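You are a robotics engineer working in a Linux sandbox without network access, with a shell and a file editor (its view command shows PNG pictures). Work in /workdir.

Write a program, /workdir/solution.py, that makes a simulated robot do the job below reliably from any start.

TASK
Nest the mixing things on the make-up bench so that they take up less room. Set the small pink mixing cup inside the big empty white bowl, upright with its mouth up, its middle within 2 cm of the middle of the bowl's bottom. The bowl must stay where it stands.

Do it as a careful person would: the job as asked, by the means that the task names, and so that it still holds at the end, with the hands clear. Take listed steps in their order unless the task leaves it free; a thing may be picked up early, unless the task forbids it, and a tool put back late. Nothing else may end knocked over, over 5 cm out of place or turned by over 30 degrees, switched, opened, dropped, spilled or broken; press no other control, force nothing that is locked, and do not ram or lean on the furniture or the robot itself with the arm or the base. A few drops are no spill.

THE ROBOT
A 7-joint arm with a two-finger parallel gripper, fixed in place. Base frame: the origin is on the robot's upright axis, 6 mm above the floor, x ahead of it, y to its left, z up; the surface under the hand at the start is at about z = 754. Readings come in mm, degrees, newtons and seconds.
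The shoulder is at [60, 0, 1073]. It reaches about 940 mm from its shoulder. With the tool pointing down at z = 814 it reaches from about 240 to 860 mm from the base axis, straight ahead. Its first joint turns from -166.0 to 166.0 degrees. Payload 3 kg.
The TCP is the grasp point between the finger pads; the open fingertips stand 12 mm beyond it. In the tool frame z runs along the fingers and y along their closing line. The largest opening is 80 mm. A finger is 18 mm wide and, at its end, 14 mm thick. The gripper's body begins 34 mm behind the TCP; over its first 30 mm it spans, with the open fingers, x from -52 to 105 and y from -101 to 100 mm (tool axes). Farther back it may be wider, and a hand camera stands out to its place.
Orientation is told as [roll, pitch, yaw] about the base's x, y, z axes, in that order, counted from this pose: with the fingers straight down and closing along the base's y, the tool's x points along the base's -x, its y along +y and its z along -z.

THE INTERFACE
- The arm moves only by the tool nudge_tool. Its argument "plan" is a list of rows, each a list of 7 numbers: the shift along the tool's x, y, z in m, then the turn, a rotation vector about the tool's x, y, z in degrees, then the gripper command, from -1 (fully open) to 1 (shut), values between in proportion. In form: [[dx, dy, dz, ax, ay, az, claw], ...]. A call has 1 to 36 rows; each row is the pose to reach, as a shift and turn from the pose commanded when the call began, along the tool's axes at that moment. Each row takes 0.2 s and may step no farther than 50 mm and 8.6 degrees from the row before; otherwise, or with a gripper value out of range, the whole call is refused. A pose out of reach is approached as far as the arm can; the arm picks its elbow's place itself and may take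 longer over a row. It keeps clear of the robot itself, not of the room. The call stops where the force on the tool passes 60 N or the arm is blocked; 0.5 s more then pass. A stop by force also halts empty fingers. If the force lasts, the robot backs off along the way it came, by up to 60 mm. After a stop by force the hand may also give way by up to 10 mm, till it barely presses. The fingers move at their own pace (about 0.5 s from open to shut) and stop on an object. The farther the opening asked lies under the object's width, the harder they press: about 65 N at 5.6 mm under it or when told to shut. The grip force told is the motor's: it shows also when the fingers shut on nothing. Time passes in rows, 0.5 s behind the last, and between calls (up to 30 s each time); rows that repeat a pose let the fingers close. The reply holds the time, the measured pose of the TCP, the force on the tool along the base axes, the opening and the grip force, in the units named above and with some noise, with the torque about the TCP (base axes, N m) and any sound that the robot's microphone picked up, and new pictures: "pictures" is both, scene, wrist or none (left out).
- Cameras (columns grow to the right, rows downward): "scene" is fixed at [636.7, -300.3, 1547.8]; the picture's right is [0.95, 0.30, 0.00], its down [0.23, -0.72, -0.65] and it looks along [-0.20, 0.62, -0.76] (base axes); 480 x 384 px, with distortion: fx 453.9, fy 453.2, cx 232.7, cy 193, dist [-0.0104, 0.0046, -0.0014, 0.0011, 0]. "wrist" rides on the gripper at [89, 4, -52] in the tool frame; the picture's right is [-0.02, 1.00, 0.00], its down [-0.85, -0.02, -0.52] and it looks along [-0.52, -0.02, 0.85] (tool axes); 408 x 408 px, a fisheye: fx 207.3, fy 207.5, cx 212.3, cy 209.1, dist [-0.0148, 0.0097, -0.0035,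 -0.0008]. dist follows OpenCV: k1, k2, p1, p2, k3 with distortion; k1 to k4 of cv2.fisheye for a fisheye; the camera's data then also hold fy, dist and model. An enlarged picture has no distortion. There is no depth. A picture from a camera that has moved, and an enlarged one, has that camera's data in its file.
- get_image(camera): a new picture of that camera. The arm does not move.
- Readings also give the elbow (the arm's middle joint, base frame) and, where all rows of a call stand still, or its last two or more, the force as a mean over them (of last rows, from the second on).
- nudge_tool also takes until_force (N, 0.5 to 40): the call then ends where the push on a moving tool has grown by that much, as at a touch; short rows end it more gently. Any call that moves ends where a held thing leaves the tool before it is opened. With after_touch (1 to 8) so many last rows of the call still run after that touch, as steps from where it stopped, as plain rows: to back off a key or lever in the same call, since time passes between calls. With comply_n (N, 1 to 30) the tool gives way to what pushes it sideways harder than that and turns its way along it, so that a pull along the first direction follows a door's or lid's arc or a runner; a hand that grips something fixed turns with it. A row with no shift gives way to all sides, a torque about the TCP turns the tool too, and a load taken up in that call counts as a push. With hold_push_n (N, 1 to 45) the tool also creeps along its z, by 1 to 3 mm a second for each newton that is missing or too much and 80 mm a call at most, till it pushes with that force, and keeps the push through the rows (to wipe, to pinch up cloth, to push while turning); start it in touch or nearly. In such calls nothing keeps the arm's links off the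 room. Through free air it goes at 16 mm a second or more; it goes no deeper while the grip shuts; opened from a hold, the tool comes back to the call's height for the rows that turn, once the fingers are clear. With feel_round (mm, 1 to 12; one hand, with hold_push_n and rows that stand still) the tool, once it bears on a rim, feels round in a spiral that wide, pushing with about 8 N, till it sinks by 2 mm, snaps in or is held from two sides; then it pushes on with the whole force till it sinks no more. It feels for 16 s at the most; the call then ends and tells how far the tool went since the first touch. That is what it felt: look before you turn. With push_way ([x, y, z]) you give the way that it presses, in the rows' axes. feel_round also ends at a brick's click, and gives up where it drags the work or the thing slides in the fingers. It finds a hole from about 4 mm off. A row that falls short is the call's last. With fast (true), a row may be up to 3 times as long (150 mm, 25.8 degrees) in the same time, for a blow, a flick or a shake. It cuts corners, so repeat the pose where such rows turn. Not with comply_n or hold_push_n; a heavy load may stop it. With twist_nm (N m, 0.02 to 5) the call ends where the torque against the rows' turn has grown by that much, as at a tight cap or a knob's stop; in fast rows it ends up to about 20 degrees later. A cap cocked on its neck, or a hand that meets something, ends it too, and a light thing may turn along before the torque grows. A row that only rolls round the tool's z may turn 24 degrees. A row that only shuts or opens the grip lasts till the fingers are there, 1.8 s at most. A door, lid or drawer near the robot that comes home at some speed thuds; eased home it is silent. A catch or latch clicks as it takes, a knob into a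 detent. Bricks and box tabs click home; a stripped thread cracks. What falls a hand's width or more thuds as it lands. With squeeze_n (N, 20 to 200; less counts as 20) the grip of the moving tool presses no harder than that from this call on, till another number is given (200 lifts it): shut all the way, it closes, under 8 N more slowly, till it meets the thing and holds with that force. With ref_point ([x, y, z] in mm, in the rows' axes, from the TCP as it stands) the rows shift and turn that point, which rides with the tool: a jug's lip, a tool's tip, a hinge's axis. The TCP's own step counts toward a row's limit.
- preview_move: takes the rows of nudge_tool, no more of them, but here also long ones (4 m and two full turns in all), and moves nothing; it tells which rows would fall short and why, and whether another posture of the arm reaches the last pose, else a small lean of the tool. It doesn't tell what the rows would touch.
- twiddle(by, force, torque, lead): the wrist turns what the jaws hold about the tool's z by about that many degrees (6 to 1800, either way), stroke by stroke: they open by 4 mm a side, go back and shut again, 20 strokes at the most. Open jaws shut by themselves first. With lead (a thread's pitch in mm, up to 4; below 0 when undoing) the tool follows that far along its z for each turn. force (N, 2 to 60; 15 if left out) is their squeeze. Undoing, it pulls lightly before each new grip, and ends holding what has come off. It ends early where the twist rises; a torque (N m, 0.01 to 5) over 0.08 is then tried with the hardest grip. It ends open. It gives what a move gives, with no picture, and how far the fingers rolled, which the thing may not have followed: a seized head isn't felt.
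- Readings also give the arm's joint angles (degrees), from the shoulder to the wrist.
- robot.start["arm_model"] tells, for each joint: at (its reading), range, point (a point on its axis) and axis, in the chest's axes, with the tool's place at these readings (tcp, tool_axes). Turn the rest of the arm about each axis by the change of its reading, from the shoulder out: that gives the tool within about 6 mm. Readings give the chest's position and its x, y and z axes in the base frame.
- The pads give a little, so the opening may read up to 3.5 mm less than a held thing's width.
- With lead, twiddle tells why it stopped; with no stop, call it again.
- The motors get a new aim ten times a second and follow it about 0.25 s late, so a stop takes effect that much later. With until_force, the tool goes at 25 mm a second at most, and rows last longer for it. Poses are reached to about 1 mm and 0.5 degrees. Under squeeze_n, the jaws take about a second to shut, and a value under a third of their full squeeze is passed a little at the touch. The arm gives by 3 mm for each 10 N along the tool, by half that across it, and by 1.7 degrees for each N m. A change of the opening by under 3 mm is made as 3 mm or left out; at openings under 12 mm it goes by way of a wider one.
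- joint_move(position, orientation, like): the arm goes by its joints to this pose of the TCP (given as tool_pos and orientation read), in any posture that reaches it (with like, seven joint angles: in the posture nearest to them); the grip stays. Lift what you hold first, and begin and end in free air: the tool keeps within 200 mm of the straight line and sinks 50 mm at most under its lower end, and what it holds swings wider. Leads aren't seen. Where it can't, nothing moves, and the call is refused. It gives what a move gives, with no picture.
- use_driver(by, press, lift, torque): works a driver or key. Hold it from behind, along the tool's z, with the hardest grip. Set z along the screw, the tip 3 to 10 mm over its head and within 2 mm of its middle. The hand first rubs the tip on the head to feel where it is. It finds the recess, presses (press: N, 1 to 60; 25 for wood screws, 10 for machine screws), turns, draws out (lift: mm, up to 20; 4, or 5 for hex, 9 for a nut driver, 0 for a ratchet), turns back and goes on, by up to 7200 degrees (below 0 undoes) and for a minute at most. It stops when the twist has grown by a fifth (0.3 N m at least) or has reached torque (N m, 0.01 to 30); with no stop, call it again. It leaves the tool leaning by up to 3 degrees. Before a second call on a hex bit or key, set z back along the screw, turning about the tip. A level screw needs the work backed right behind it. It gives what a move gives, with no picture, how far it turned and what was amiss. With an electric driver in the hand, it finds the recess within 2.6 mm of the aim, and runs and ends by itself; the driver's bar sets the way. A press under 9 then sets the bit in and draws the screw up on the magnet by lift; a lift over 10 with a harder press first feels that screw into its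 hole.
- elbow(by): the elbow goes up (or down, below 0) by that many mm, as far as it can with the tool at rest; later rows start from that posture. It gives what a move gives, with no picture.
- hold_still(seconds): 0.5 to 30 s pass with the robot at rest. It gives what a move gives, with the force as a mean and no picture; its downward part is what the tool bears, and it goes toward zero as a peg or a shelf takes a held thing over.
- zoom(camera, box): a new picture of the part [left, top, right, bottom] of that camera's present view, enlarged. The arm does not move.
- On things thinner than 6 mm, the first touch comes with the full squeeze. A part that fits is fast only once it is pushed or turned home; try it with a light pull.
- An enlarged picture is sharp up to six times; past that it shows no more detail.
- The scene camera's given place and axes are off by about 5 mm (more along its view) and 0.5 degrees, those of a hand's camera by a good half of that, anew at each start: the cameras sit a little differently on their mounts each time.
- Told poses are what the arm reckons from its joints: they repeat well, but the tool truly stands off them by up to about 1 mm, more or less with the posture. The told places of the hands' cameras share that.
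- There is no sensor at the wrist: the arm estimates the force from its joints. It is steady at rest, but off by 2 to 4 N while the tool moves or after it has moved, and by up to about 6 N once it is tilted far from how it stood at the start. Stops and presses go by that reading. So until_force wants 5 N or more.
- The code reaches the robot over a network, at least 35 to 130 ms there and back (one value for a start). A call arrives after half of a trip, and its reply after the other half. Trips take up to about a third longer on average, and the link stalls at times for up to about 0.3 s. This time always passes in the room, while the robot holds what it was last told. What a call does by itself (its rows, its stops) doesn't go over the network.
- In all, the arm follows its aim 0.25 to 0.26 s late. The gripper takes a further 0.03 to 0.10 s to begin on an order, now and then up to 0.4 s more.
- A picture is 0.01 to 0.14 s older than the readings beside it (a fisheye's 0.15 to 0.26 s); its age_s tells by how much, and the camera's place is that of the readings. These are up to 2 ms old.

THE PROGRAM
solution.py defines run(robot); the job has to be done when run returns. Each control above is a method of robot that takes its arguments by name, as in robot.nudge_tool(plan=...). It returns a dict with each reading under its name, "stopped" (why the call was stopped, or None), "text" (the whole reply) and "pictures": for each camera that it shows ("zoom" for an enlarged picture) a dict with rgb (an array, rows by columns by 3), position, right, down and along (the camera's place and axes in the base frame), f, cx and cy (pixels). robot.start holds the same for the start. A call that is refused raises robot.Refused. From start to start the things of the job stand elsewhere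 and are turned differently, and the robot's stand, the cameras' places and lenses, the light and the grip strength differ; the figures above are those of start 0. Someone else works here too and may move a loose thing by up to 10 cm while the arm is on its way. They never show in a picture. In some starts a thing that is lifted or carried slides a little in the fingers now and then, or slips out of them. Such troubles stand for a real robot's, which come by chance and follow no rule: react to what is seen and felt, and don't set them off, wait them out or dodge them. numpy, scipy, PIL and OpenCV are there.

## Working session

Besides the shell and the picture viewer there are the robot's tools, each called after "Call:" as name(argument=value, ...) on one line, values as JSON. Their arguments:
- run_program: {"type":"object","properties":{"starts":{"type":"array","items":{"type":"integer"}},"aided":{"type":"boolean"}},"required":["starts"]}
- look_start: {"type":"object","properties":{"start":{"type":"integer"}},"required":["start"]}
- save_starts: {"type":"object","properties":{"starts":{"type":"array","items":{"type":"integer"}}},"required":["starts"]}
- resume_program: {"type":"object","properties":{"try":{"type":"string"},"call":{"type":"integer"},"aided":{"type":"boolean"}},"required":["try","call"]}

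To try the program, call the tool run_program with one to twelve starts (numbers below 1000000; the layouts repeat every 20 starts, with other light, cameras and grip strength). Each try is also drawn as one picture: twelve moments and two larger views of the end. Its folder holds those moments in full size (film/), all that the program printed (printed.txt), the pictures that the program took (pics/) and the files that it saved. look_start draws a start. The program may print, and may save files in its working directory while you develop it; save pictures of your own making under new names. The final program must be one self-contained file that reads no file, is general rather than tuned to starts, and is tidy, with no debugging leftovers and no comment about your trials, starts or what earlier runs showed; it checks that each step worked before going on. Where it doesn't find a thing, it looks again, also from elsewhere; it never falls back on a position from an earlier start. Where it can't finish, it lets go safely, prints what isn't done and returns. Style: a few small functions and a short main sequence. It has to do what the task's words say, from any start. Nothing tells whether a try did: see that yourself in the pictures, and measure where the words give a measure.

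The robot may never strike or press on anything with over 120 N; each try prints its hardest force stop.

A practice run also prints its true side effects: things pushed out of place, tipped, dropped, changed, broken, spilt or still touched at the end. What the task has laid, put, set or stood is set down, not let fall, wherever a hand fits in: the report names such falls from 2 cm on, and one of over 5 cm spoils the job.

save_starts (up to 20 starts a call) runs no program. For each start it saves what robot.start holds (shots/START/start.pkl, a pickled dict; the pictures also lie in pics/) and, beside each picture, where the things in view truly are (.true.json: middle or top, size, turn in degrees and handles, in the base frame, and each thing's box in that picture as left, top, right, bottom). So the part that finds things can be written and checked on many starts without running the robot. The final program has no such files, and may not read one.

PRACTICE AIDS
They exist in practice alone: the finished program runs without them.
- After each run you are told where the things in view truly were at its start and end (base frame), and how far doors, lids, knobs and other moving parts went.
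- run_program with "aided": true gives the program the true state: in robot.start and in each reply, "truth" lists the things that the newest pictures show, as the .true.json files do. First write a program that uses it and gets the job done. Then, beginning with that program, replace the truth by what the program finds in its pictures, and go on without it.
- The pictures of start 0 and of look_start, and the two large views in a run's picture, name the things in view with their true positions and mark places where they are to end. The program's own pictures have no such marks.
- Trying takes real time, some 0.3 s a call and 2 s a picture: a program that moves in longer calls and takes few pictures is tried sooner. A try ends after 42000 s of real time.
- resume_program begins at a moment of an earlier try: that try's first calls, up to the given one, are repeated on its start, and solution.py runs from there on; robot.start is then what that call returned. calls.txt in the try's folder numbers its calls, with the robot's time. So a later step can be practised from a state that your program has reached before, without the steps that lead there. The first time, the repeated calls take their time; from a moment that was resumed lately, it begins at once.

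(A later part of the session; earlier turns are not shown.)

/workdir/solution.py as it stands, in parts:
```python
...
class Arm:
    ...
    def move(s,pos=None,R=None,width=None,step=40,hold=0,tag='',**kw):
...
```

View /workdir/m.png

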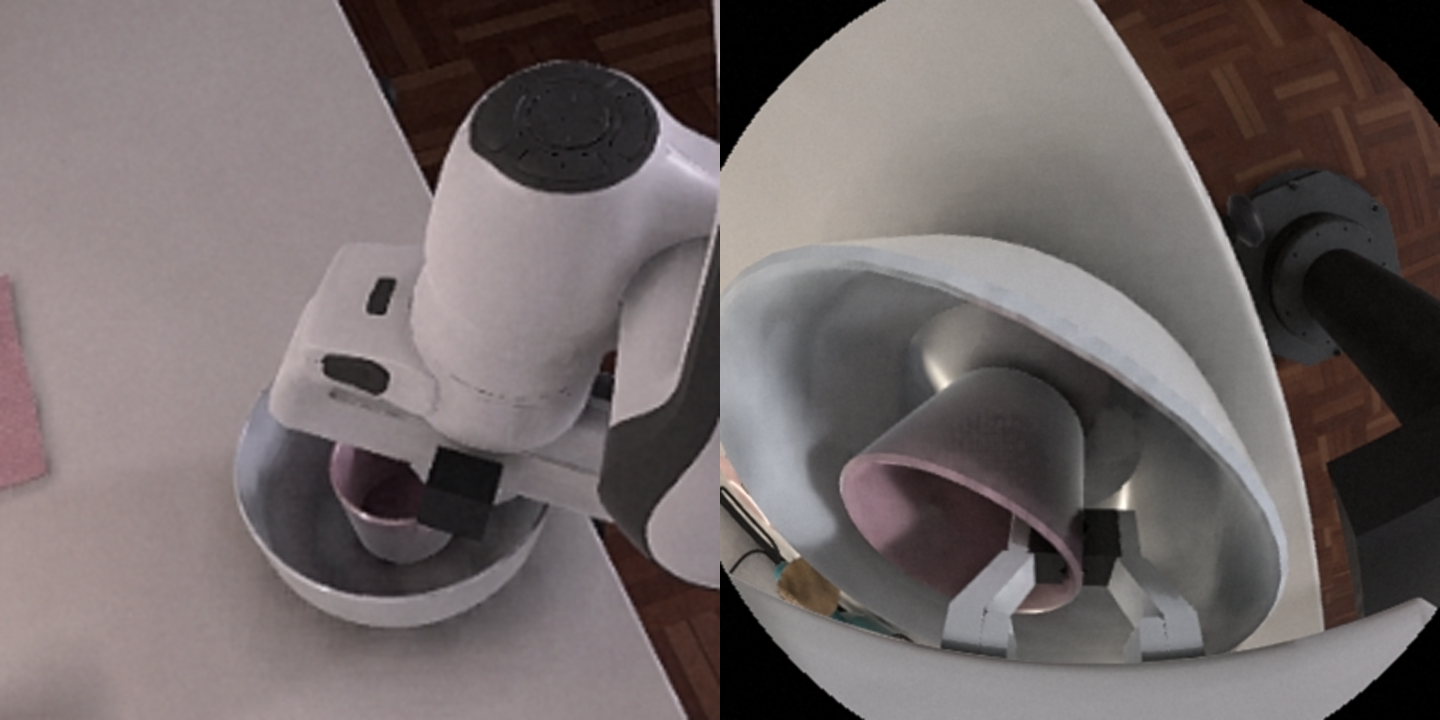

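```bash
cd /workdir; cp solution.py aided0.py; cat > vis.py <<'E'
from collections import namedtuple
import cv2
import numpy as np

UP = np.array([0.0, 0.0, 1.0])
Rim = namedtuple("Rim", "centre radius score eye")


class View:
    """One picture with its camera model."""

    def __init__(self, picture):
        self.eye = np.array(picture["position"], float)
        self.axes = np.array([picture[k] for k in ("right", "down", "along")], float)
        self.focal = np.array([picture["f"], picture.get("fy", picture["f"])])
        self.middle = np.array([picture["cx"], picture["cy"]])
        self.dist = np.array(picture.get("dist", np.zeros(5)), float)
        self.fisheye = picture.get("model") == "fisheye"
        rgb = cv2.GaussianBlur(np.asarray(picture["rgb"], np.float32), (0, 0), 0.7)
        tone = np.log(rgb + 10)
        light = tone.mean(axis=2)
        self.tone = tone - np.median(tone[light >= np.percentile(light, 75)], axis=0)

    def pixels(self, points):
        local = (points - self.eye) @ self.axes.T
        x, y, z = np.moveaxis(local, -1, 0)
        if self.fisheye:
            off = np.hypot(x, y) + 1e-9
            angle = np.minimum(np.arctan2(off, z), 1.5)
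            scale = angle * np.polyval([*self.dist[3::-1], 1], angle ** 2) / off
            u, v = x * scale, y * scale
        else:
            k1, k2, p1, p2, k3 = self.dist
            z = np.maximum(z, 1.0)
            x, y = np.clip(x / z, -1, 1), np.clip(y / z, -1, 1)
            rr = x * x + y * y
            scale = np.polyval([k3, k2, k1, 1], rr)
            u = x * scale + 2 * p1 * x * y + p2 * (rr + 2 * x * x)
            v = y * scale + 2 * p2 * x * y + p1 * (rr + 2 * y * y)
        return np.stack([u, v], axis=-1) * self.focal + self.middle

    def tones(self, points):
        at = self.pixels(points).astype(np.float32)
        return cv2.remap(self.tone, at, None, cv2.INTER_LINEAR, borderMode=cv2.BORDER_REPLICATE)


def spokes(count):
    angles = np.arange(count) * 2 * np.pi / count
    return np.stack([np.cos(angles), np.sin(angles), 0 * angles], axis=1)


def ring_peaks(view, around, span, radius, count=12):
    cell = radius / 18 if radius < 50 else radius / 32
    ticks = np.arange(-(span + 1.2 * radius), span + 1.2 * radius, cell)
    grid = np.stack(np.meshgrid(ticks, ticks, [0.0]), axis=-1)[:, :, 0] + around
    flat = cv2.GaussianBlur(view.tones(grid), (0, 0), 0.6)
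    gx = cv2.Scharr(flat, cv2.CV_32F, 1, 0) / 32
    gy = cv2.Scharr(flat, cv2.CV_32F, 0, 1) / 32
    xx, yy, xy = (gx * gx).mean(axis=2), (gy * gy).mean(axis=2), (gx * gy).mean(axis=2)
    xx, yy, xy = (cv2.GaussianBlur(m, (0, 0), 0.8) for m in (xx, yy, xy))
    power = xx + yy + 1e-12
    strength = np.sqrt(power / (power + 0.03 ** 2))
    ways = spokes(48)[:24, :2]
    edges = [strength * ((xx * c * c + yy * s * s + 2 * xy * c * s) / power) ** 8 for c, s in ways.astype(np.float32)]
    radii = radius * np.linspace(0.88, 1.12, 9)
    pad = int(np.ceil(radii[-1] / cell))
    size = len(ticks) - 2 * pad
    votes = np.zeros((len(radii), size, size), np.float32)
    for layer, r in zip(votes, radii):
        for edge, way in zip(edges, ways):
            for side in (1, -1):
                col, row = pad + np.rint(side * way * r / cell).astype(int)
                layer += edge[row:row + size, col:col + size]
    best = votes.max(axis=0)
    rows, cols = np.nonzero(best >= cv2.dilate(best, np.ones((9, 9))))
    order = np.argsort(-best[rows, cols])[:count]
    return [(grid[r + pad, c + pad], radii[votes[:, r, c].argmax()], best[r, c] / 48) for r, c in zip(rows[order], cols[order])]


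def refine_ring(view, centre, radius):
    ways = spokes(90)
    offsets = np.arange(-5, 5.01, 0.25)
    for width in (3.0, 2.0, 1.5):
        strip = view.tones(centre + ways[:, None] * (radius + offsets)[:, None])
        strip = cv2.GaussianBlur(strip, (0, 0), sigmaX=2, sigmaY=0.6)
        slope = np.linalg.norm(np.gradient(strip, axis=1), axis=2) * np.exp(-0.5 * (offsets / (1.5 * width)) ** 2)
        found = offsets[slope.argmax(axis=1)]
        weight = np.minimum(slope.max(axis=1) / (np.median(slope.max(axis=1)) + 1e-9), 1) / (1 + (found / width) ** 2)
        terms = (ways + UP) * weight[:, None] ** 0.5
        dx, dy, dr = np.linalg.lstsq(terms, found * weight ** 0.5, rcond=None)[0]
        centre, radius = centre + [dx, dy, 0], radius + dr
    return centre, radius


def colours(view, centre, radius):
    ins = view.tones(centre + spokes(32)[:, None] * (radius * np.linspace(0.25, 0.9, 8))[:, None]).reshape(-1, 3)
    out = view.tones(centre + spokes(32)[:, None] * (radius * np.linspace(1.3, 1.9, 4))[:, None]).reshape(-1, 3)
    return ins, out
E
cat > t1.py <<'E'
import pickle,json,glob,time,numpy as np
from vis import *
np.set_printoptions(precision=2,suppress=True,linewidth=200)
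TR={}
ids=sorted(int(p.split('/')[1]) for p in glob.glob('shots/*'))
for i in ids:
    for c in ('scene','wrist'):
        for t in json.load(open(f'shots/{i}/pics/000_{c}.true.json'))['things']:
            if t['name']=='mask mixing cup': TR[i%20,'cup']=np.array([*t['centre'][:2],t['foot_top_z'][1]])
            if t['name']=='rinse bowl': TR[i%20,'bowl']=np.array(t['top'])+[0,0,65.7]
rows={'cup':[],'bowl':[]}
for i in ids:
    d=pickle.load(open(f'shots/{i}/start.pkl','rb')); v=View(d['pictures']['scene'])
    for n,z,r in (('cup',813,34),('bowl',829,79)):
        t=time.time(); P=ring_peaks(v,np.array([350,300,z]),700,r); dt=time.time()-t
        ok=False
        for k,(c,rr,s) in enumerate(P):
            c,rr=refine_ring(v,c,rr); ins,out=colours(v,c,rr)
            e=np.linalg.norm((c-TR[i%20,n])[:2]); good=e<22 and not ok; ok|=good
            rg=ins[:,0]-ins[:,1]; bg=ins[:,2]-ins[:,1]; L=ins.mean(1)
            rows[n].append([i,good,k,e,rr,s,np.median(rg),np.percentile(rg,10),np.median(bg),np.median(L),np.percentile(L,10),np.percentile(L,90),np.percentile(out.mean(1),80)])
        if not ok: print('miss',i,n)
print(dt)
for n in rows:
    A=np.array(rows[n]); print(n,'id good rank err r score rg rg10 bg L L10 L90 out80')
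    G=A[A[:,1]==1]; print(np.percentile(G,[0,10,50,90,100],axis=0))
    B=A[A[:,1]==0]
    if n=='cup': B=B[B[:,6]>0.15]
    print(B[np.argsort(-B[:,5])[:14]])
E
python3 t1.py
```

```text
miss 22 cup
miss 28 cup
0.20089006423950195
cup id good rank err r score rg rg10 bg L L10 L90 out80
[[ 0.    1.    0.    2.86 27.17  0.48  0.14  0.08  0.05 -1.38 -1.79 -1.   -0.27]
 [ 2.7   1.    0.    5.61 28.86  0.53  0.16  0.1   0.06 -1.17 -1.57 -0.49 -0.22]
 [24.5   1.    0.    9.31 33.95  0.67  0.2   0.16  0.09 -0.73 -1.34 -0.3  -0.1 ]
 [46.3   1.    1.3  17.41 35.22  0.81  0.24  0.19  0.12 -0.36 -0.76 -0.09 -0.02]
 [49.    1.    2.   20.   35.39  0.84  0.28  0.21  0.15 -0.32 -0.54 -0.07  0.02]]
[[ 22.     0.     0.    23.92  28.13   0.64   0.19   0.16   0.04  -0.59  -1.19  -0.32  -0.01]
 [ 25.     0.     0.   440.31  29.67   0.57   0.18   0.13  -0.2   -0.35  -0.59  -0.18   0.  ]
 [ 28.     0.     3.    33.52  33.87   0.51   0.17   0.1    0.1   -0.25  -0.45  -0.04  -0.08]
 [ 21.     0.     1.    16.77  29.69   0.5    0.25   0.11   0.08  -1.03  -1.51  -0.14  -0.12]
 [ 44.     0.     2.   574.59  25.63   0.5    0.18   0.14  -0.2   -0.22  -0.4   -0.07   0.13]
 [ 44.     0.     4.    37.74  29.63   0.49   0.2    0.1    0.1   -0.98  -1.53  -0.18  -0.19]
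 [  1.     0.     1.    21.59  29.39   0.47   0.2    0.12   0.08  -1.11  -1.6   -0.24  -0.22]
 [ 43.     0.     2.   407.09  35.94   0.46   0.16   0.01  -0.12  -0.24  -0.54  -0.04   0.12]
 [ 40.     0.     3.    36.22  32.5    0.45   0.17   0.12   0.08  -0.7   -1.26  -0.17  -0.31]
 [ 48.     0.     4.   400.23  35.83   0.44   0.17   0.16  -0.09  -0.07  -0.52   0.02   0.07]
 [ 28.     0.     7.    90.55  29.75   0.43   0.16   0.1   -0.94  -0.7   -0.75  -0.55  -0.16]
 [ 44.     0.     8.   409.77  28.9    0.42   0.15  -0.01  -0.27  -0.3   -1.88  -0.14  -0.04]
 [ 24.     0.     3.   537.38  41.02   0.42   0.18   0.16  -0.09  -0.08  -0.4    0.02   0.09]
 [ 25.     0.     7.   360.66  34.72   0.4    0.17   0.13  -0.    -0.14  -0.43  -0.08   0.04]]
bowl id good rank err r score rg rg10 bg L L10 L90 out80
[[ 0.    1.    0.    2.73 74.16  0.38 -0.08 -0.1   0.01 -0.44 -0.7  -0.15 -0.12]
 [ 2.9   1.    0.    3.59 79.35  0.48 -0.06 -0.08  0.02 -0.35 -0.64 -0.11 -0.06]
 [24.5   1.    0.   10.02 80.73  0.66 -0.05 -0.06  0.03 -0.15 -0.42 -0.01 -0.  ]
 [46.1   1.    1.   15.63 81.89  0.8  -0.04 -0.05  0.05 -0.04 -0.28  0.08  0.05]
 [49.    1.    3.   21.66 82.57  0.87  0.01 -0.01  0.06 -0.   -0.17  0.11  0.09]]
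[[ 1.    0.    0.   22.71 83.43  0.78 -0.04 -0.05  0.04 -0.06 -0.35  0.06 -0.  ]
 [27.    0.    1.   19.99 72.11  0.68 -0.04 -0.05  0.03 -0.19 -0.42 -0.04 -0.02]
 [ 6.    0.    1.   28.03 72.38  0.62 -0.05 -0.07  0.02 -0.08 -0.5   0.05  0.09]
 [ 7.    0.    1.   28.   72.2   0.61 -0.02 -0.03  0.04 -0.04 -0.22  0.09  0.06]
 [45.    0.    1.   32.75 70.57  0.6  -0.05 -0.06  0.03 -0.25 -0.45 -0.11 -0.01]
 [ 9.    0.    0.   33.9  71.71  0.58 -0.04 -0.06  0.03 -0.17 -0.48 -0.01  0.01]
 [ 3.    0.    1.   23.58 73.68  0.58 -0.06 -0.1   0.03 -0.08 -0.39  0.07  0.04]
 [41.    0.    0.   24.67 71.46  0.56 -0.05 -0.07  0.06 -0.37 -0.63 -0.1   0.03]
 [49.    0.    1.   30.45 72.62  0.56 -0.05 -0.06  0.02 -0.21 -0.5  -0.06 -0.  ]
 [24.    0.    1.   15.72 72.7   0.56 -0.02 -0.05  0.01 -0.2  -0.43 -0.01  0.01]
 [28.    0.    0.   61.28 71.63  0.54 -0.04 -0.06  0.04 -0.14 -0.43 -0.    0.02]
 [ 5.    0.    1.   34.94 69.35  0.54  0.01 -0.01  0.01 -0.35 -0.71 -0.19 -0.15]
 [42.    0.    1.   24.37 70.67  0.54 -0.04 -0.07  0.02 -0.33 -0.59 -0.19 -0.02]
 [23.    0.    1.   64.92 68.55  0.53 -0.06 -0.07  0.02 -0.37 -0.65  0.07  0.02]]
```

```bash
cd /workdir; cat > t2.py <<'E'
import pickle,json,glob,time,numpy as np
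from vis import *
np.set_printoptions(precision=1,suppress=True,linewidth=200)
def tri(obs):
    A=[];b=[]
    for v,c,r in obs:
        h=c[2]-v.eye[2]; s=(c-v.eye)/h
        A+=[[1,0,-s[0],0],[0,1,-s[1],0],[0,0,-r/h*2,2]]; b+=[c[0]-s[0]*c[2],c[1]-s[1]*c[2],2*(r-r/h*c[2])]
    x,res=np.linalg.lstsq(np.array(A),np.array(b),rcond=None)[:2]; return x,np.sqrt(res)
ims=[]
for f in sorted(glob.glob('runs/00[45]*/log.pkl')):
    L=dict(pickle.load(open(f,'rb'))); print(f)
    for n,tags,r0 in (('mask mixing cup',['cup0','cup1','cup2','up'],34),('rinsing bowl',['bowl0','over','up'],79)):
        obs=[];line=''
        for tag in tags:
            r=L[tag]; v=View(r['pictures']['wrist']); t=[t for t in r['truth'] if t['name']==n]
            if not t: t=[t for t in L['over']['truth'] if t['name']==n]
            t=t[0]; tc=np.array([*t['centre'][:2],t['foot_top_z'][1]])
            P=ring_peaks(v,tc,120,r0); c,rr,s=P[0]; c,rr=refine_ring(v,c,rr)
            ins,out=colours(v,c,rr); m=np.median(ins-ins[:,1:2],axis=0)
            line+=f' {tag} {(c-tc)[:2]} r{rr:.1f} s{s:.2f}/{P[1][2]:.2f} c{m[0]:.2f},{m[2]:.2f},{np.median(ins):.1f}|'
            if tag!='up': obs.append((v,c,rr)); last=tc
            if tag in('cup2','over'):
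                im=np.ascontiguousarray(r['pictures']['wrist']['rgb'][:,:,::-1])
                for p in v.pixels(c+spokes(40)*rr): cv2.circle(im,tuple(np.rint(p).astype(int)),0,(0,255,0))
                ims.append(im[50:330,40:320])
        x,res=tri(obs); print(line,'TRI',x[:3]-last,round(x[3],1),res)
while len(ims)%6: ims.append(ims[0]*0)
cv2.imwrite('m.png',np.vstack([np.hstack(ims[i:i+6]) for i in range(0,len(ims),6)]))
E
python3 t2.py
```

```text
runs/004_start0/log.pkl
 cup0 [ 2.7 -2.3] r33.8 s0.71/0.40 c0.22,0.05,-1.0| cup1 [2.7 0.6] r33.8 s0.76/0.65 c0.22,0.08,-1.1| cup2 [1.8 0. ] r34.0 s0.63/0.54 c0.20,0.09,-0.8| up [1.2 1.9] r35.1 s0.85/0.43 c0.22,0.06,-1.0| TRI [ 1.6 -1.8  1.8] 33.4 [1.8]
 bowl0 [ 0.6 -3.1] r80.7 s0.65/0.20 c-0.03,0.03,-0.3| over [ -2.4 -11.9] r69.8 s0.51/0.26 c-0.05,0.04,-0.2| up [-3.7 -7.4] r73.0 s0.64/0.27 c-0.01,0.05,-0.6| TRI [ -1.9  -0.8 -15.9] 82.1 [14.1]
runs/004_start7/log.pkl
 cup0 [0.8 0.3] r33.2 s0.69/0.24 c0.21,0.05,-1.1| cup1 [-2.3  0. ] r32.4 s0.74/0.46 c0.23,0.04,-1.1| cup2 [-0.7 -2.7] r32.0 s0.67/0.39 c0.21,0.03,-0.8| up [-0.3  1. ] r33.7 s0.88/0.43 c0.23,0.05,-1.1| TRI [-0.6  0.4 -1.4] 32.9 [3.5]
 bowl0 [ 1.5 -1. ] r79.0 s0.79/0.20 c-0.02,0.01,-0.3| over [-0.3 -2. ] r77.2 s0.60/0.29 c-0.02,0.03,-0.2| up [ 0.9 -1.2] r77.5 s0.81/0.30 c0.01,0.04,-0.6| TRI [ 0.7 -0.6 -1.8] 78.9 [2.7]
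runs/004_start8/log.pkl
 cup0 [68.1 23.9] r33.1 s0.75/0.59 c-0.00,-0.00,-0.5| cup1 [-3.9 -2.5] r32.6 s0.67/0.62 c0.17,0.12,-0.7| cup2 [-2.7 -4.1] r32.3 s0.72/0.37 c0.14,0.11,-0.6| up [-2.7  0.1] r33.8 s0.82/0.44 c0.20,0.13,-1.0| TRI [ 15.3 -21.6  23.6] 26.3 [58.7]
 bowl0 [1.5 3.2] r79.7 s0.69/0.21 c-0.04,-0.00,-0.2| over [-3.2 -0.9] r79.3 s0.50/0.34 c-0.03,0.03,-0.2| up [-1.3  2.4] r75.6 s0.64/0.64 c-0.02,0.05,-0.5| TRI [-0.7  0.4  1.4] 78.8 [4.3]
runs/005_start1/log.pkl
 cup0 [-3.7 -5. ] r27.7 s0.59/0.22 c0.25,0.10,-1.3| cup1 [ 0.8 -1.5] r32.3 s0.71/0.24 c0.24,0.12,-1.1| cup2 [ 1.9 -1.1] r33.9 s0.66/0.35 c0.21,0.12,-0.8| up [1.4 1.8] r34.8 s0.86/0.44 c0.24,0.13,-1.1| TRI [-1.2 -6.7  5.2] 30.1 [9.8]
 bowl0 [ 0.7 -3.8] r80.4 s0.78/0.22 c-0.05,0.03,-0.3| over [1.9 0.2] r80.6 s0.54/0.27 c-0.05,0.04,-0.3| up [ 2.3 -0.9] r80.4 s0.82/0.29 c-0.01,0.06,-0.6| TRI [ 1.4 -2.4  1.2] 79.9 [2.9]
runs/005_start2/log.pkl
 cup0 [ 1.9 -2.2] r34.1 s0.68/0.19 c0.21,0.09,-1.0| cup1 [ 2.7 -1.3] r33.7 s0.71/0.22 c0.23,0.07,-1.0| cup2 [ 2.5 -2.2] r33.9 s0.63/0.34 c0.21,0.08,-0.8| up [ 3.7 -0.4] r35.3 s0.87/0.43 c0.21,0.09,-1.0| TRI [ 2.4 -1.2 -0.9] 34.1 [0.8]
 bowl0 [-1.3 -4.7] r81.1 s0.63/0.19 c-0.05,0.04,-0.3| over [ 5.9 -2.6] r80.0 s0.45/0.38 c-0.05,0.05,-0.2| up [ 5.6 -2.2] r80.6 s0.69/0.67 c-0.02,0.06,-0.5| TRI [ 2.  -0.8 -6. ] 83.4 [4.1]
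runs/005_start20/log.pkl
 cup0 [ 2. -0.] r33.7 s0.72/0.50 c0.22,0.13,-1.0| cup1 [ 91.8 115.5] r30.2 s0.79/0.74 c0.02,-0.04,-0.4| cup2 [-0.7  0.3] r34.2 s0.64/0.50 c0.23,0.13,-0.8| up [-0.5  0.1] r35.4 s0.85/0.48 c0.24,0.13,-1.0| TRI [-23.4 -44.   81. ] 12.3 [89.5]
 bowl0 [0.6 0.3] r81.3 s0.73/0.20 c-0.05,0.04,-0.3| over [-1.1 -0.6] r81.1 s0.56/0.27 c-0.08,0.06,-0.3| up [-0.9 -0.6] r80.8 s0.78/0.24 c-0.03,0.08,-0.6| TRI [-0.2 -0.5  0.6] 80.9 [1.3]
runs/005_start3/log.pkl
 cup0 [-0.5  1. ] r33.2 s0.75/0.28 c0.21,0.10,-1.0| cup1 [-0.5  0.4] r33.2 s0.74/0.25 c0.19,0.12,-1.0| cup2 [-0.9  0. ] r33.4 s0.69/0.30 c0.17,0.12,-1.0| up [-0.5  1.1] r34.4 s0.84/0.40 c0.19,0.11,-1.0| TRI [-25.8  25.5   4.1] 32.2 [45.8]
 bowl0 [-0.2 -0.7] r80.1 s0.68/0.23 c-0.05,0.01,-0.2| over [-0.4 -1.3] r80.3 s0.52/0.27 c-0.03,0.05,-0.2| up [ 0.5 -0.2] r78.2 s0.77/0.28 c-0.01,0.07,-0.5| TRI [-0.3 -1.1  0.3] 80.0 [0.5]
runs/005_start4/log.pkl
 cup0 [ 0.5 -3.3] r33.7 s0.67/0.54 c0.20,0.05,-1.0| cup1 [-0.3 -2.8] r33.6 s0.74/0.46 c0.21,0.04,-1.1| cup2 [-0.1 -4. ] r33.4 s0.71/0.38 c0.20,0.04,-0.8| up [ 1.3 -1. ] r35.2 s0.87/0.42 c0.21,0.05,-1.0| TRI [ 0.1 -3.  -0.4] 33.6 [1.]
 bowl0 [-1.7 -2.9] r80.9 s0.70/0.22 c-0.05,0.04,-0.3| over [ 1.9 -2.4] r81.5 s0.49/0.36 c-0.05,0.03,-0.2| up [ 2.2 -3.3] r81.0 s0.69/0.68 c-0.03,0.04,-0.5| TRI [-0.2 -1.8 -1.9] 82.1 [2.4]
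runs/005_start5/log.pkl
 cup0 [ 88.3 -57.3] r33.4 s0.71/0.65 c0.03,-0.01,-0.5| cup1 [101.7 -51.1] r30.6 s0.70/0.62 c0.02,-0.00,-0.5| cup2 [ 5.9 -6.7] r33.3 s0.62/0.51 c0.24,0.09,-0.9| up [6.2 0.2] r35.4 s0.85/0.45 c0.23,0.07,-0.9| TRI [ 38.6 -85.3  72.1] 14.2 [40.1]
 bowl0 [ 0.4 -8.9] r80.8 s0.63/0.26 c-0.02,0.00,-0.3| over [ 7.8 -0.5] r80.7 s0.56/0.53 c-0.02,0.05,-0.3| up [6.1 1.5] r79.2 s0.72/0.24 c0.01,0.05,-0.5| TRI [ 2.4 -2.9 -5.4] 83.4 [7.1]
runs/005_start6/log.pkl
 cup0 [-1.5  0.3] r33.7 s0.68/0.43 c0.24,0.09,-1.0| cup1 [-5.1 -3.2] r31.1 s0.65/0.23 c0.23,0.11,-1.2| cup2 [-2.4 -3.4] r32.7 s0.65/0.33 c0.21,0.10,-0.8| up [-2.5 -0.4] r34.2 s0.86/0.42 c0.25,0.11,-1.1| TRI [-2.7 -1.3 -1. ] 32.7 [5.3]
 bowl0 [-1.6  1.3] r79.7 s0.72/0.19 c-0.06,0.05,-0.3| over [-1.3 -1.6] r79.0 s0.48/0.27 c-0.04,0.06,-0.2| up [-1.  -0.6] r78.2 s0.77/0.30 c-0.01,0.08,-0.6| TRI [-1.4  1.2 -2.9] 80.6 [1.4]
runs/005_start9/log.pkl
 cup0 [2.1 2.5] r33.7 s0.73/0.49 c0.20,0.07,-0.9| cup1 [-1.   2.3] r33.2 s0.69/0.25 c0.20,0.07,-0.9| cup2 [-0.7  1. ] r33.2 s0.65/0.34 c0.18,0.07,-0.7| up [-0.8  2.7] r34.7 s0.86/0.45 c0.19,0.07,-0.9| TRI [0.2 1.1 0.9] 33.1 [2.7]
 bowl0 [2.4 0.2] r80.2 s0.62/0.21 c-0.04,0.03,-0.3| over [-0.5 -2.6] r76.6 s0.41/0.36 c-0.04,0.04,-0.3| up [  3.1 -12. ] r68.0 s0.64/0.23 c-0.00,0.05,-0.6| TRI [ 0.4 -0.  -2.6] 79.6 [5.5]
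```

View /workdir/m.png

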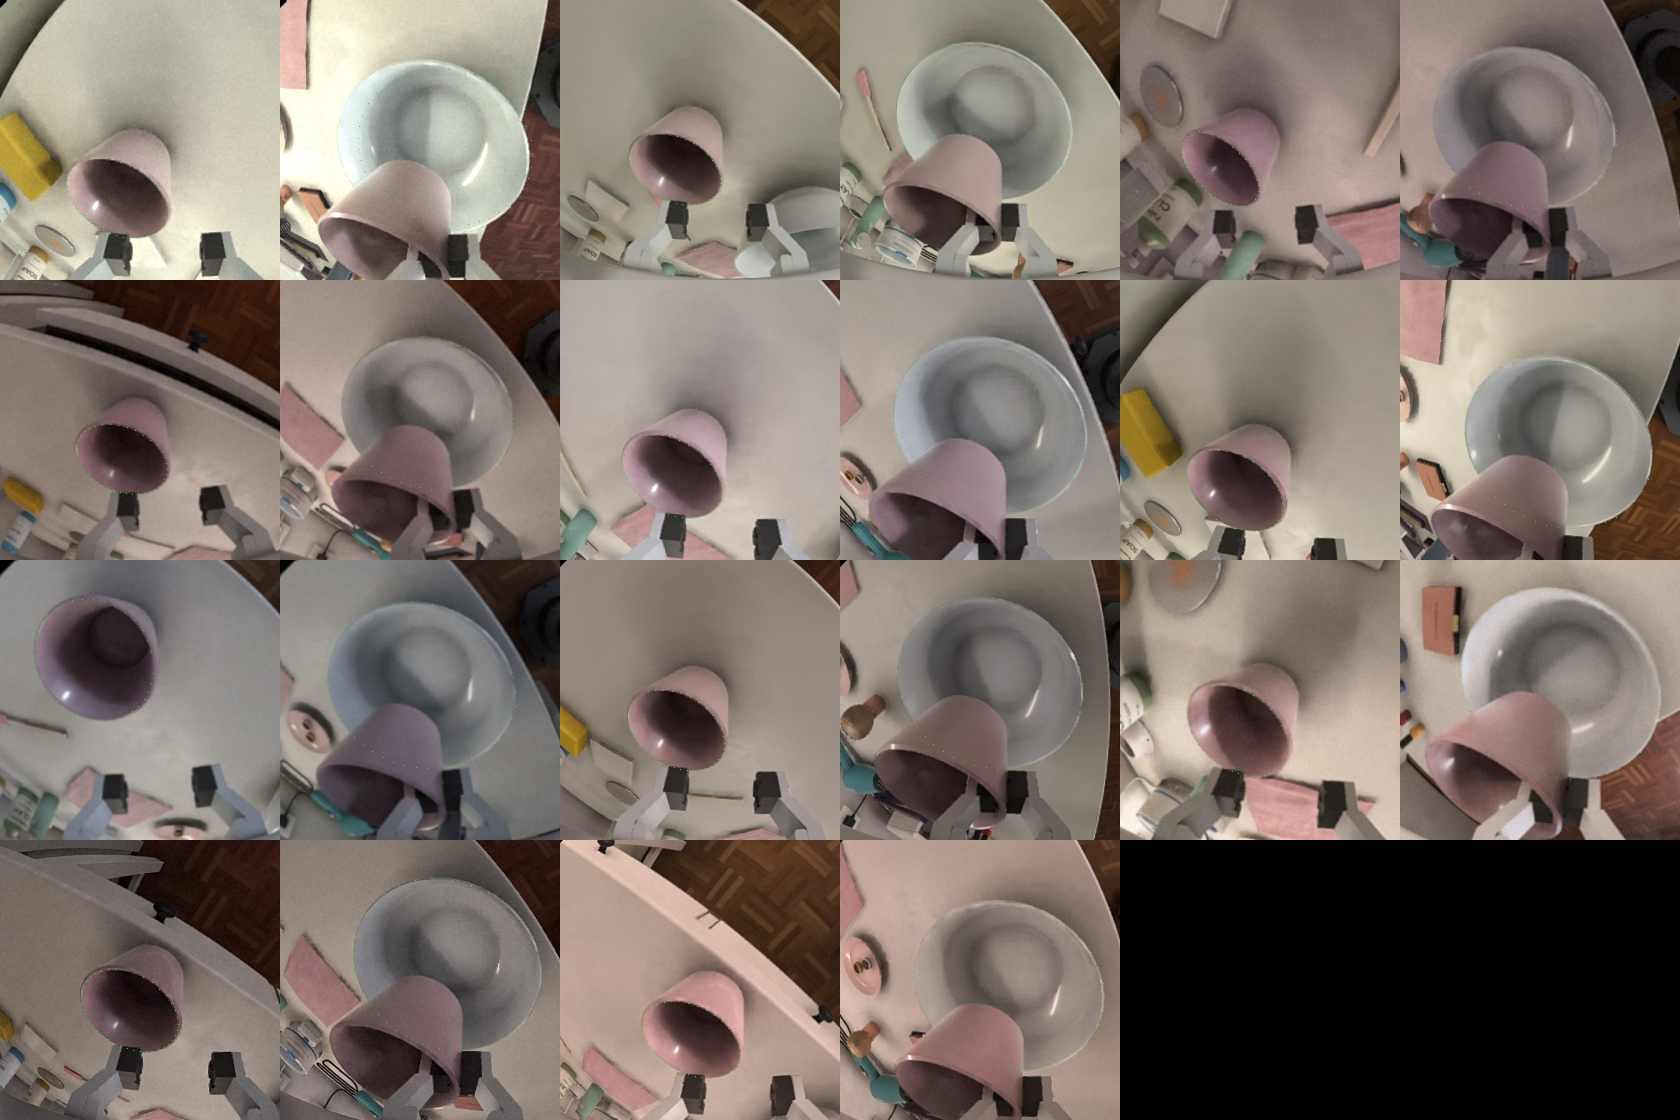

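```bash
cd /workdir; cat > main.py <<'E'
"""Set the pink mixing cup upright in the middle of the white bowl.

Both are found by their round rims. The cup is pinched by its wall and set down by touch.
Lengths are in mm and angles in degrees, in the base frame unless said otherwise.
"""
from collections import namedtuple

import cv2
import numpy as np
from scipy.spatial.transform import Rotation

UP = np.array([0.0, 0.0, 1.0])
TOOL_DOWN = np.diag([-1.0, 1.0, -1.0])
SHOULDER = np.array([60.0, 0.0, 1073.0])
WRIST_REACH = (250, 708)    # comfortable distances of the wrist from the shoulder
ROUGH_BENCH_Z = 757         # only seeds the search; heights are measured

WALL_SLOPE = 10             # the cup's wall against the vertical
PINCH_DEPTH = 8             # TCP below the cup's rim
PINCH_OPENING = 38
SQUEEZE_N = 30
GOAL_TOLERANCE = 10

Kind = namedtuple("Kind", "name radius height colour_fit")
Rim = namedtuple("Rim", "centre radius")


class Setback(Exception):
    """A step did not work out; the job goes on from a fresh look."""


# ---------------------------------------------------------------- seeing

def ramp(value, zero, one):
    return np.clip((value - zero) / (one - zero), 0, 1)


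def pink_fit(tones):
    red, _, blue = np.median(tones - tones[:, 1:2], axis=0)
    return ramp(red, 0.05, 0.12) * ramp(red + blue, 0.08, 0.2) * ramp(np.median(tones), 0.5, -0.4)


def white_fit(tones):
    tint = np.median(tones - tones[:, 1:2], axis=0)
    return ramp(np.abs(tint).max(), 0.22, 0.11) * ramp(np.median(tones), -1.3, -0.8)


CUP = Kind("cup", 34.0, 55.0, pink_fit)
BOWL = Kind("bowl", 80.0, 71.0, white_fit)


class View:
    """A picture, as log colours relative to its own white, with its camera model."""

    def __init__(self, picture):
        self.eye = np.array(picture["position"], float)
        self.axes = np.array([picture[key] for key in ("right", "down", "along")], float)
        self.focal = np.array([picture["f"], picture.get("fy", picture["f"])])
        self.middle = np.array([picture["cx"], picture["cy"]])
        self.dist = np.array(picture.get("dist", np.zeros(5)), float)
        self.fisheye = picture.get("model") == "fisheye"
        tone = np.log(cv2.GaussianBlur(np.asarray(picture["rgb"], np.float32), (0, 0), 0.7) + 10)
        light = tone.mean(axis=2)
        self.tone = tone - np.median(tone[light >= np.percentile(light, 75)], axis=0)

    def pixels(self, points):
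        x, y, z = np.moveaxis((points - self.eye) @ self.axes.T, -1, 0)
        if self.fisheye:
            off_axis = np.hypot(x, y) + 1e-9
            angle = np.minimum(np.arctan2(off_axis, z), 1.5)
            scale = angle * np.polyval([*self.dist[3::-1], 1], angle ** 2) / off_axis
            u, v = x * scale, y * scale
        else:
            k1, k2, p1, p2, k3 = self.dist
            x, y = np.clip([x, y] / np.maximum(z, 1.0), -1, 1)
            square = x * x + y * y
            scale = np.polyval([k3, k2, k1, 1], square)
            u = x * scale + 2 * p1 * x * y + p2 * (square + 2 * x * x)
            v = y * scale + 2 * p2 * x * y + p1 * (square + 2 * y * y)
        return np.stack([u, v], axis=-1) * self.focal + self.middle

    def tones(self, points):
        """The colours seen at a two-dimensional array of points."""
        at = self.pixels(points).astype(np.float32)
        return cv2.remap(self.tone, at, None, cv2.INTER_LINEAR, borderMode=cv2.BORDER_REPLICATE)


def spokes(count):
    angles = np.arange(count) * 2 * np.pi / count
    return np.stack([np.cos(angles), np.sin(angles), 0 * angles], axis=1)


def edge_maps(image, ways):
    """For each direction, how clearly (0 to 1) an edge crosses it at each pixel."""
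    image = cv2.GaussianBlur(image, (0, 0), 0.6)
    gx, gy = (cv2.Scharr(image, cv2.CV_32F, *order) / 32 for order in ((1, 0), (0, 1)))
    xx, yy, xy = (cv2.GaussianBlur(m.mean(axis=2), (0, 0), 0.8) for m in (gx * gx, gy * gy, gx * gy))
    power = xx + yy + 1e-12
    strength = np.sqrt(power / (power + 0.03 ** 2))
    return [strength * ((xx * c * c + yy * s * s + 2 * xy * c * s) / power) ** 8
            for c, s in ways.astype(np.float32)]


def level_circles(view, guess, span, size_doubt):
    """Yield (rim, support) for the clearest level circles within span of the guess, at its height."""
    cell = 1.3 + guess.radius / 65
    sizes = np.linspace(-1, 1, 9)
    radii = guess.radius * (1 + size_doubt * sizes)
    pad, half = int(radii[-1] / cell) + 1, int(span / cell)
    ticks = np.arange(-half - pad, half + pad) * cell
    grid = np.stack(np.meshgrid(ticks, ticks, [0.0]), axis=-1)[:, :, 0] + guess.centre
    ways = spokes(48)[:, :2]
    edges = edge_maps(view.tones(grid), ways[:24]) * 2
    votes = np.zeros((len(radii), 2 * half, 2 * half), np.float32)
    for layer, radius, size in zip(votes, radii, sizes):
        for edge, (col, row) in zip(edges, pad + np.rint(ways * radius / cell).astype(int)):
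            layer += edge[row:row + 2 * half, col:col + 2 * half]
        layer *= (1 - 0.3 * size ** 2) / len(ways)
    best = votes.max(axis=0)
    peaks = np.argwhere((best >= cv2.dilate(best, np.ones((7, 7)))) & (best > 0.2))
    for row, col in sorted(peaks, key=lambda peak: -best[tuple(peak)])[:25]:
        yield Rim(grid[row + pad, col + pad], radii[votes[:, row, col].argmax()]), best[row, col]


def snap_to_edges(view, rim):
    ways, offsets = spokes(90), np.linspace(-4, 4, 33)
    for slack in (2.0, 1.5):
        strip = view.tones(rim.centre + ways[:, None] * (rim.radius + offsets)[:, None])
        strip = cv2.GaussianBlur(strip, (0, 0), sigmaX=2, sigmaY=0.6)
        slope = np.linalg.norm(np.gradient(strip, axis=1), axis=2) * np.exp(-(offsets / (2 * slack)) ** 2)
        found, clarity = offsets[slope.argmax(axis=1)], slope.max(axis=1) + 1e-9
        weight = np.sqrt(np.minimum(clarity / np.median(clarity), 1) / (1 + (found / slack) ** 2))
        dx, dy, grown = np.linalg.lstsq((ways + UP) * weight[:, None], found * weight, rcond=None)[0]
        rim = Rim(rim.centre + [dx, dy, 0], rim.radius + grown)
    return rim


def rims_in(view, kind, guess, span, size_doubt=0.12):
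    """The rims near the guess that have this kind's shape and colour, best first."""
    scored = []
    for rim, support in level_circles(view, guess, span, size_doubt):
        mouth = rim.centre + spokes(32)[:, None] * (rim.radius * np.linspace(0.35, 0.9, 8))[:, None]
        scored.append((support * kind.colour_fit(view.tones(mouth).reshape(-1, 3)), rim))
    scored.sort(key=lambda pair: -pair[0])
    return [snap_to_edges(view, rim) for score, rim in scored[:3] if score > 0.3]


def sight(view, kind, guess, span=140, size_doubt=0.12):
    rims = rims_in(view, kind, guess, span, size_doubt)
    if not rims:
        raise Setback(f"the {kind.name} is not seen where it should be")
    return rims[0]


def triangulate(sightings):
    """The rim that fits several (view, rim) sightings of the hand camera, and the worst misfit.

    The unknowns are the rim's x, y, z and radius and the camera's level offset on its mount.
    """
    terms, values = [[0, 0, 0, 0, 0.2, 0], [0, 0, 0, 0, 0, 0.2]], [0, 0]
    for view, ((x, y, z), radius) in sightings:
        sx, sy, sr = np.array([x - view.eye[0], y - view.eye[1], radius]) / (z - view.eye[2])
        c, s, _ = view.axes[0]
        terms += [[1, 0, -sx, 0, c, -s], [0, 1, -sy, 0, s, c], [0, 0, -sr, 1, 0, 0]]
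        values += [x - sx * z, y - sy * z, radius - sr * z]
    fit = np.linalg.lstsq(terms, values, rcond=None)[0]
    return Rim(fit[:3], fit[3]), np.abs(terms @ fit - values).max()


def apart(one, other):
    return np.linalg.norm((one.centre - other.centre)[:2])


# ---------------------------------------------------------------- moving

class Arm:
    """Straight moves to base-frame poses; keeps the latest readings."""

    def __init__(self, robot):
        self.robot, self.reply, self.opening = robot, robot.start, 80

    @property
    def place(self):
        return np.array(self.reply["tool_pos"], float)

    @property
    def axes(self):
        return Rotation.from_euler("xyz", self.reply["orientation"], degrees=True).as_matrix() @ TOOL_DOWN

    @property
    def holding(self):
        return self.opening == 0 and self.reply["width"] > 1.5

    def go(self, place=None, axes=None, opening=None, step=40, rest=0, **options):
        """Move by at most step a row, then rest for some rows. True if nothing stopped the move."""
        self.opening = self.opening if opening is None else opening
        shift = np.zeros(3) if place is None else self.axes.T @ (place - self.place)
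        turn = np.zeros(3) if axes is None else Rotation.from_matrix(self.axes.T @ axes).as_rotvec(degrees=True)
        count = int(np.clip(np.ceil(max(np.linalg.norm(shift) / step, np.linalg.norm(turn) / 7)), 1, 36 - rest))
        parts = np.minimum(np.arange(1, count + rest + 1) / count, 1)
        plan = [[*(shift * part / 1000).tolist(), *(turn * part).tolist(), 1 - self.opening / 40] for part in parts]
        self.reply = self.robot.nudge_tool(plan=plan, **options)
        return not self.reply["stopped"]

    def reach(self, place, axes=None, **options):
        if not self.go(place, axes, **options) or np.linalg.norm(self.place - place) > 15:
            raise Setback(f"a move did not get there ({self.reply['stopped'] or 'out of reach'})")

    def look_from(self, place, axes=None, **options):
        self.reach(place, axes, rest=2, pictures="wrist", **options)
        return View(self.reply["pictures"]["wrist"])


def turned(axis, angle):
    return Rotation.from_rotvec(np.multiply(axis, angle), degrees=True).as_matrix()


def bearing(place):
    return np.degrees(np.arctan2(place[1] - SHOULDER[1], place[0] - SHOULDER[0]))


def heading(angle):
    return turned(UP, angle)[:, 0]


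def within_reach(place, axes):
    """These tool axes, leaned in the arm's plane by as little as it takes to reach the place."""
    across = heading(bearing(place) - 90)
    for lean in sorted(range(-30, 41), key=abs):
        leaned = turned(across, lean) @ axes
        link = np.cross(across, leaned[:, 2])
        wrist = place - 207 * leaned[:, 2] - 88 * link / np.linalg.norm(link)
        if WRIST_REACH[0] <= np.linalg.norm(wrist - SHOULDER) <= WRIST_REACH[1] + 0.25 * lean:
            return leaned
    return None


def pinch_axes(direction):
    """Tool axes along the wall of an upright cup whose middle lies in this direction from the TCP."""
    return turned(UP, direction + 90) @ turned([1, 0, 0], -WALL_SLOPE) @ TOOL_DOWN


def pinch_place(cup, direction):
    return cup.centre - (cup.radius - 2) * heading(direction) - PINCH_DEPTH * UP


def room_from_bowl(place, axes, bowl):
    """The least gap between the bowl's rim and the gripper's body or open fingers."""
    x, y, z = ((bowl.centre + bowl.radius * spokes(120) - place) @ axes).T
    body = np.max([abs(x) - 45, abs(y) - 106, z + 34], axis=0)
    fingers = np.max([abs(x) - 12, abs(y) - PINCH_OPENING / 2 - 22, z - 12], axis=0)
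    return min(body.min(), fingers.min())


def plan_pinch(cup, bowl, favoured):
    """The pinch pose that leans least, clears the bowl and is turned about as favoured."""
    options = []
    for turn in range(-150, 91, 15):
        direction = bearing(cup.centre) + turn
        place, upright = pinch_place(cup, direction), pinch_axes(direction)
        axes = within_reach(place, upright)
        if axes is not None:
            lean = np.degrees(Rotation.from_matrix(axes @ upright.T).magnitude())
            squeeze = max(0, 5 - room_from_bowl(place, axes, bowl))
            options.append((abs(turn - favoured) / 4 + lean + 6 * squeeze, place, axes))
    if not options:
        raise Setback("the cup is out of reach")
    return min(options, key=lambda option: option[0])[1:]


# ---------------------------------------------------------------- the job

def rise(arm, height):
    """Go straight up to this height, if the hand is lower."""
    if arm.place[2] < height - 10:
        arm.reach(arm.place + (height - arm.place[2]) * UP, step=30)


def survey(arm, kind, rim):
    """Measure a rim from three poses above it; start over if it is moved meanwhile."""
    for _ in range(3):
        sightings = []
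        rise(arm, rim.centre[2] + 170)
        for spin, height in ((0, 170), (90, 170), (90, 20 + kind.radius)):
            place = rim.centre - 50 * heading(bearing(rim.centre)) + height * UP
            axes = within_reach(place, turned(UP, bearing(place) + spin) @ TOOL_DOWN)
            if axes is None:
                raise Setback(f"the {kind.name} is out of reach")
            view = arm.look_from(place, axes, opening=80)
            rim = sight(view, kind, rim)
            sightings.append((view, rim))
        fitted, misfit = triangulate(sightings)
        if (misfit < 3 and abs(fitted.radius / kind.radius - 1) < 0.15
                and abs(fitted.centre[2] - kind.height - ROUGH_BENCH_Z) < 30):
            return fitted
    raise Setback(f"the {kind.name} could not be measured")


def overviews(arm):
    """Yield views of both cameras: from where the hand is, then from lookouts along the bench."""
    scene = View(arm.robot.get_image(camera="scene")["pictures"]["scene"])
    yield scene
    aim = scene.eye + scene.axes[2] * (ROUGH_BENCH_Z - scene.eye[2]) / scene.axes[2, 2]
    rise(arm, ROUGH_BENCH_Z + 230)
    for swing in (0, -30, 30):
        direction = np.clip(bearing(aim), 25, 65) + swing
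        arm.go(SHOULDER + 470 * heading(direction), turned(UP, direction) @ TOOL_DOWN, 80, rest=2, pictures="both")
        yield from (View(arm.reply["pictures"][camera]) for camera in ("wrist", "scene"))


def find(arm, kind):
    anywhere = Rim(np.array([350.0, 300.0, ROUGH_BENCH_Z + kind.height]), kind.radius)
    for view in overviews(arm):
        for rim in rims_in(view, kind, anywhere, span=750):
            try:
                return survey(arm, kind, rim)
            except Setback as trouble:
                print(f"Looking further: {trouble}.")
    raise Setback(f"no upright {kind.name} was found")


def pick_up(arm, cup, bowl, favoured):
    """Pinch the cup's wall, looking once more just before the fingers go down, and lift it."""
    for _ in range(4):
        place, axes = plan_pinch(cup, bowl, favoured)
        view = arm.look_from(place - 50 * axes[:, 2], axes, opening=PINCH_OPENING, step=20)
        seen = sight(view, CUP, cup)
        if apart(seen, cup) < 13:
            break
        cup = Rim(seen.centre, cup.radius)
    else:
        raise Setback("the cup does not stay in one place")
    arm.reach(place, axes, step=5, until_force=8)
    arm.go(opening=0, rest=4, squeeze_n=SQUEEZE_N)
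    if not 1.5 < arm.reply["width"] < 9:
        raise Setback("the fingers did not get the cup's wall")
    arm.reach(np.array([*place[:2], bowl.centre[2] + CUP.height + 12]), step=15)
    if not arm.holding:
        raise Setback("the cup slipped out as it was lifted")


def set_in_bowl(arm, cup, bowl):
    """Carry the cup over the bowl and lower it till it touches. Gives the bowl as last seen."""
    for _ in range(4):
        direction = bearing(bowl.centre)
        place = pinch_place(Rim(bowl.centre + (CUP.height + 20) * UP, cup.radius), direction)
        seen = sight(arm.look_from(place, pinch_axes(direction), step=30), BOWL, bowl, size_doubt=0.07)
        if not arm.holding:
            raise Setback("the cup slipped out on the way")
        if apart(seen, bowl) < 15:
            break
        bowl = Rim(seen.centre, bowl.radius)
    else:
        raise Setback("the bowl does not stay in one place")
    seated = place - (20 + BOWL.height - 5) * UP
    arm.reach(seated + 25 * UP, pinch_axes(direction), step=15)
    arm.go(seated - 12 * UP, pinch_axes(direction), step=2.5, until_force=6)
    if arm.place[2] > seated[2] + 20:
        raise Setback("the cup did not get down to the bowl's bottom")
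    return bowl


def let_go(arm):
    """Open a little and draw the fingers off the cup's wall."""
    arm.go(opening=max(arm.opening, 28), rest=2)
    arm.go(arm.place - 40 * arm.axes[:, 2], step=15)


def recover(arm):
    """After a setback, put down what is held and get the hand free."""
    if arm.holding:
        arm.go(np.array([*arm.place[:2], ROUGH_BENCH_Z + 25]), step=4, until_force=6)
    if arm.place[2] < ROUGH_BENCH_Z + 200:
        let_go(arm)


def offset_in_bowl(arm, cup, bowl):
    """How far the upright cup's middle is from the bowl's, both taken from one picture."""
    view = arm.look_from(np.array([*arm.place[:2], bowl.centre[2] + 110]))
    nested = Rim(bowl.centre - (BOWL.height - 5 - CUP.height) * UP, cup.radius)
    return apart(sight(view, CUP, nested, span=60), sight(view, BOWL, bowl, span=60, size_doubt=0.07))


def run(robot):
    arm = Arm(robot)
    for favoured in (0, 0, -45, 45, 0, -90):
        try:
            bowl = find(arm, BOWL)
            cup = find(arm, CUP)
            pick_up(arm, cup, bowl, favoured)
            bowl = set_in_bowl(arm, cup, bowl)
            let_go(arm)
            offset = offset_in_bowl(arm, cup, bowl)
            if offset > GOAL_TOLERANCE:
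                raise Setback(f"the cup stands {offset:.0f} mm off the bowl's middle")
            print(f"Done: the cup stands in the bowl, {offset:.0f} mm from its middle.")
            return
        except (Setback, robot.Refused) as trouble:
            print(f"Setback: {trouble}.")
            recover(arm)
    print("Not done: the cup does not stand in the middle of the bowl.")
E
cat > devtail.py <<'E'


# ---- development logger
import pickle as _pk
_run=run
class _Proxy:
    def __init__(s,robot): s._r=robot; s.log=[('start',{},robot.start)]; s.notes=[]
    def __getattr__(s,n):
        f=getattr(s._r,n)
        if n in('start','Refused'): return f
        def g(**k):
            r=f(**k); s.log.append((n,k,r)); return r
        return g
def run(robot):
    p=_Proxy(robot); G=globals(); tri=G['triangulate']
    def t(*a):
        o=tri(*a); p.notes.append((len(p.log),o[0].centre.round(1).tolist(),round(float(o[0].radius),1),round(float(o[1]),1))); return o
    G['triangulate']=t
    try: _run(p)
    finally:
        G['triangulate']=tri
        _pk.dump((p.log,p.notes),open('log2.pkl','wb'))
E
cat main.py devtail.py > solution.py
cat > t1.py <<'E'
import pickle,json,glob,time,numpy as np
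from main import *
TR={}
ids=sorted(int(p.split('/')[1]) for p in glob.glob('shots/*'))
for i in ids:
    for c in ('scene','wrist'):
        for t in json.load(open(f'shots/{i}/pics/000_{c}.true.json'))['things']:
            if t['name']=='mask mixing cup': TR[i%20,'cup']=np.array([*t['centre'][:2],t['foot_top_z'][1]])
            if t['name']=='rinse bowl': TR[i%20,'bowl']=np.array(t['top'])+[0,0,65.7]
if __name__=='__main__':
  for k in (CUP,BOWL):
    out=[]
    for i in ids:
        v=View(pickle.load(open(f'shots/{i}/start.pkl','rb'))['pictures']['scene'])
        R=rims_in(v,k,Rim(np.array([350.,300,ROUGH_BENCH_Z+k.height]),k.radius),750)
        out.append(f'{i}:'+','.join('%d'%np.linalg.norm((r.centre-TR[i%20,k.name])[:2]) for r in R))
    print(k.name,*out)
E
python3 t1.py
```

```text
cup 0:7,1093 1:14,29 2:13,31,167 3:14 4:4 5:9,512,481 6:5 7:9 8:14,543 9:17 20:7,610 21:14,7,23 22:17 23:7,376,35 24:11,955,18 25:17,14,29 26:10,55,573 27:4,14,38 28:33,619,606 29:8,13,37 40:9,35,51 41:14,923 42:9,406 43:13,4,243 44:17,35,43 45:5 46:8,42,24 47:7,553 48:7 49:10,698,706
bowl 0:47,15,471 1:22,14,423 2:7,629,436 3:13,21,43 4:8,356,38 5:12,22,51 6:4,15 7:6,19 8:6,478,246 9:29,11,52 20:6,40,381 21:10,448 22:14,403,723 23:9,52,85 24:14,1022,440 25:14,481,513 26:7,38,60 27:3,514 28:55,21,398 29:7,682,684 40:5,470,431 41:15,19,584 42:11,477 43:10,687,948 44:11,415,442 45:4,492,503 46:10,440,54 47:8,32,716 48:5,42,62 49:2,23
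```

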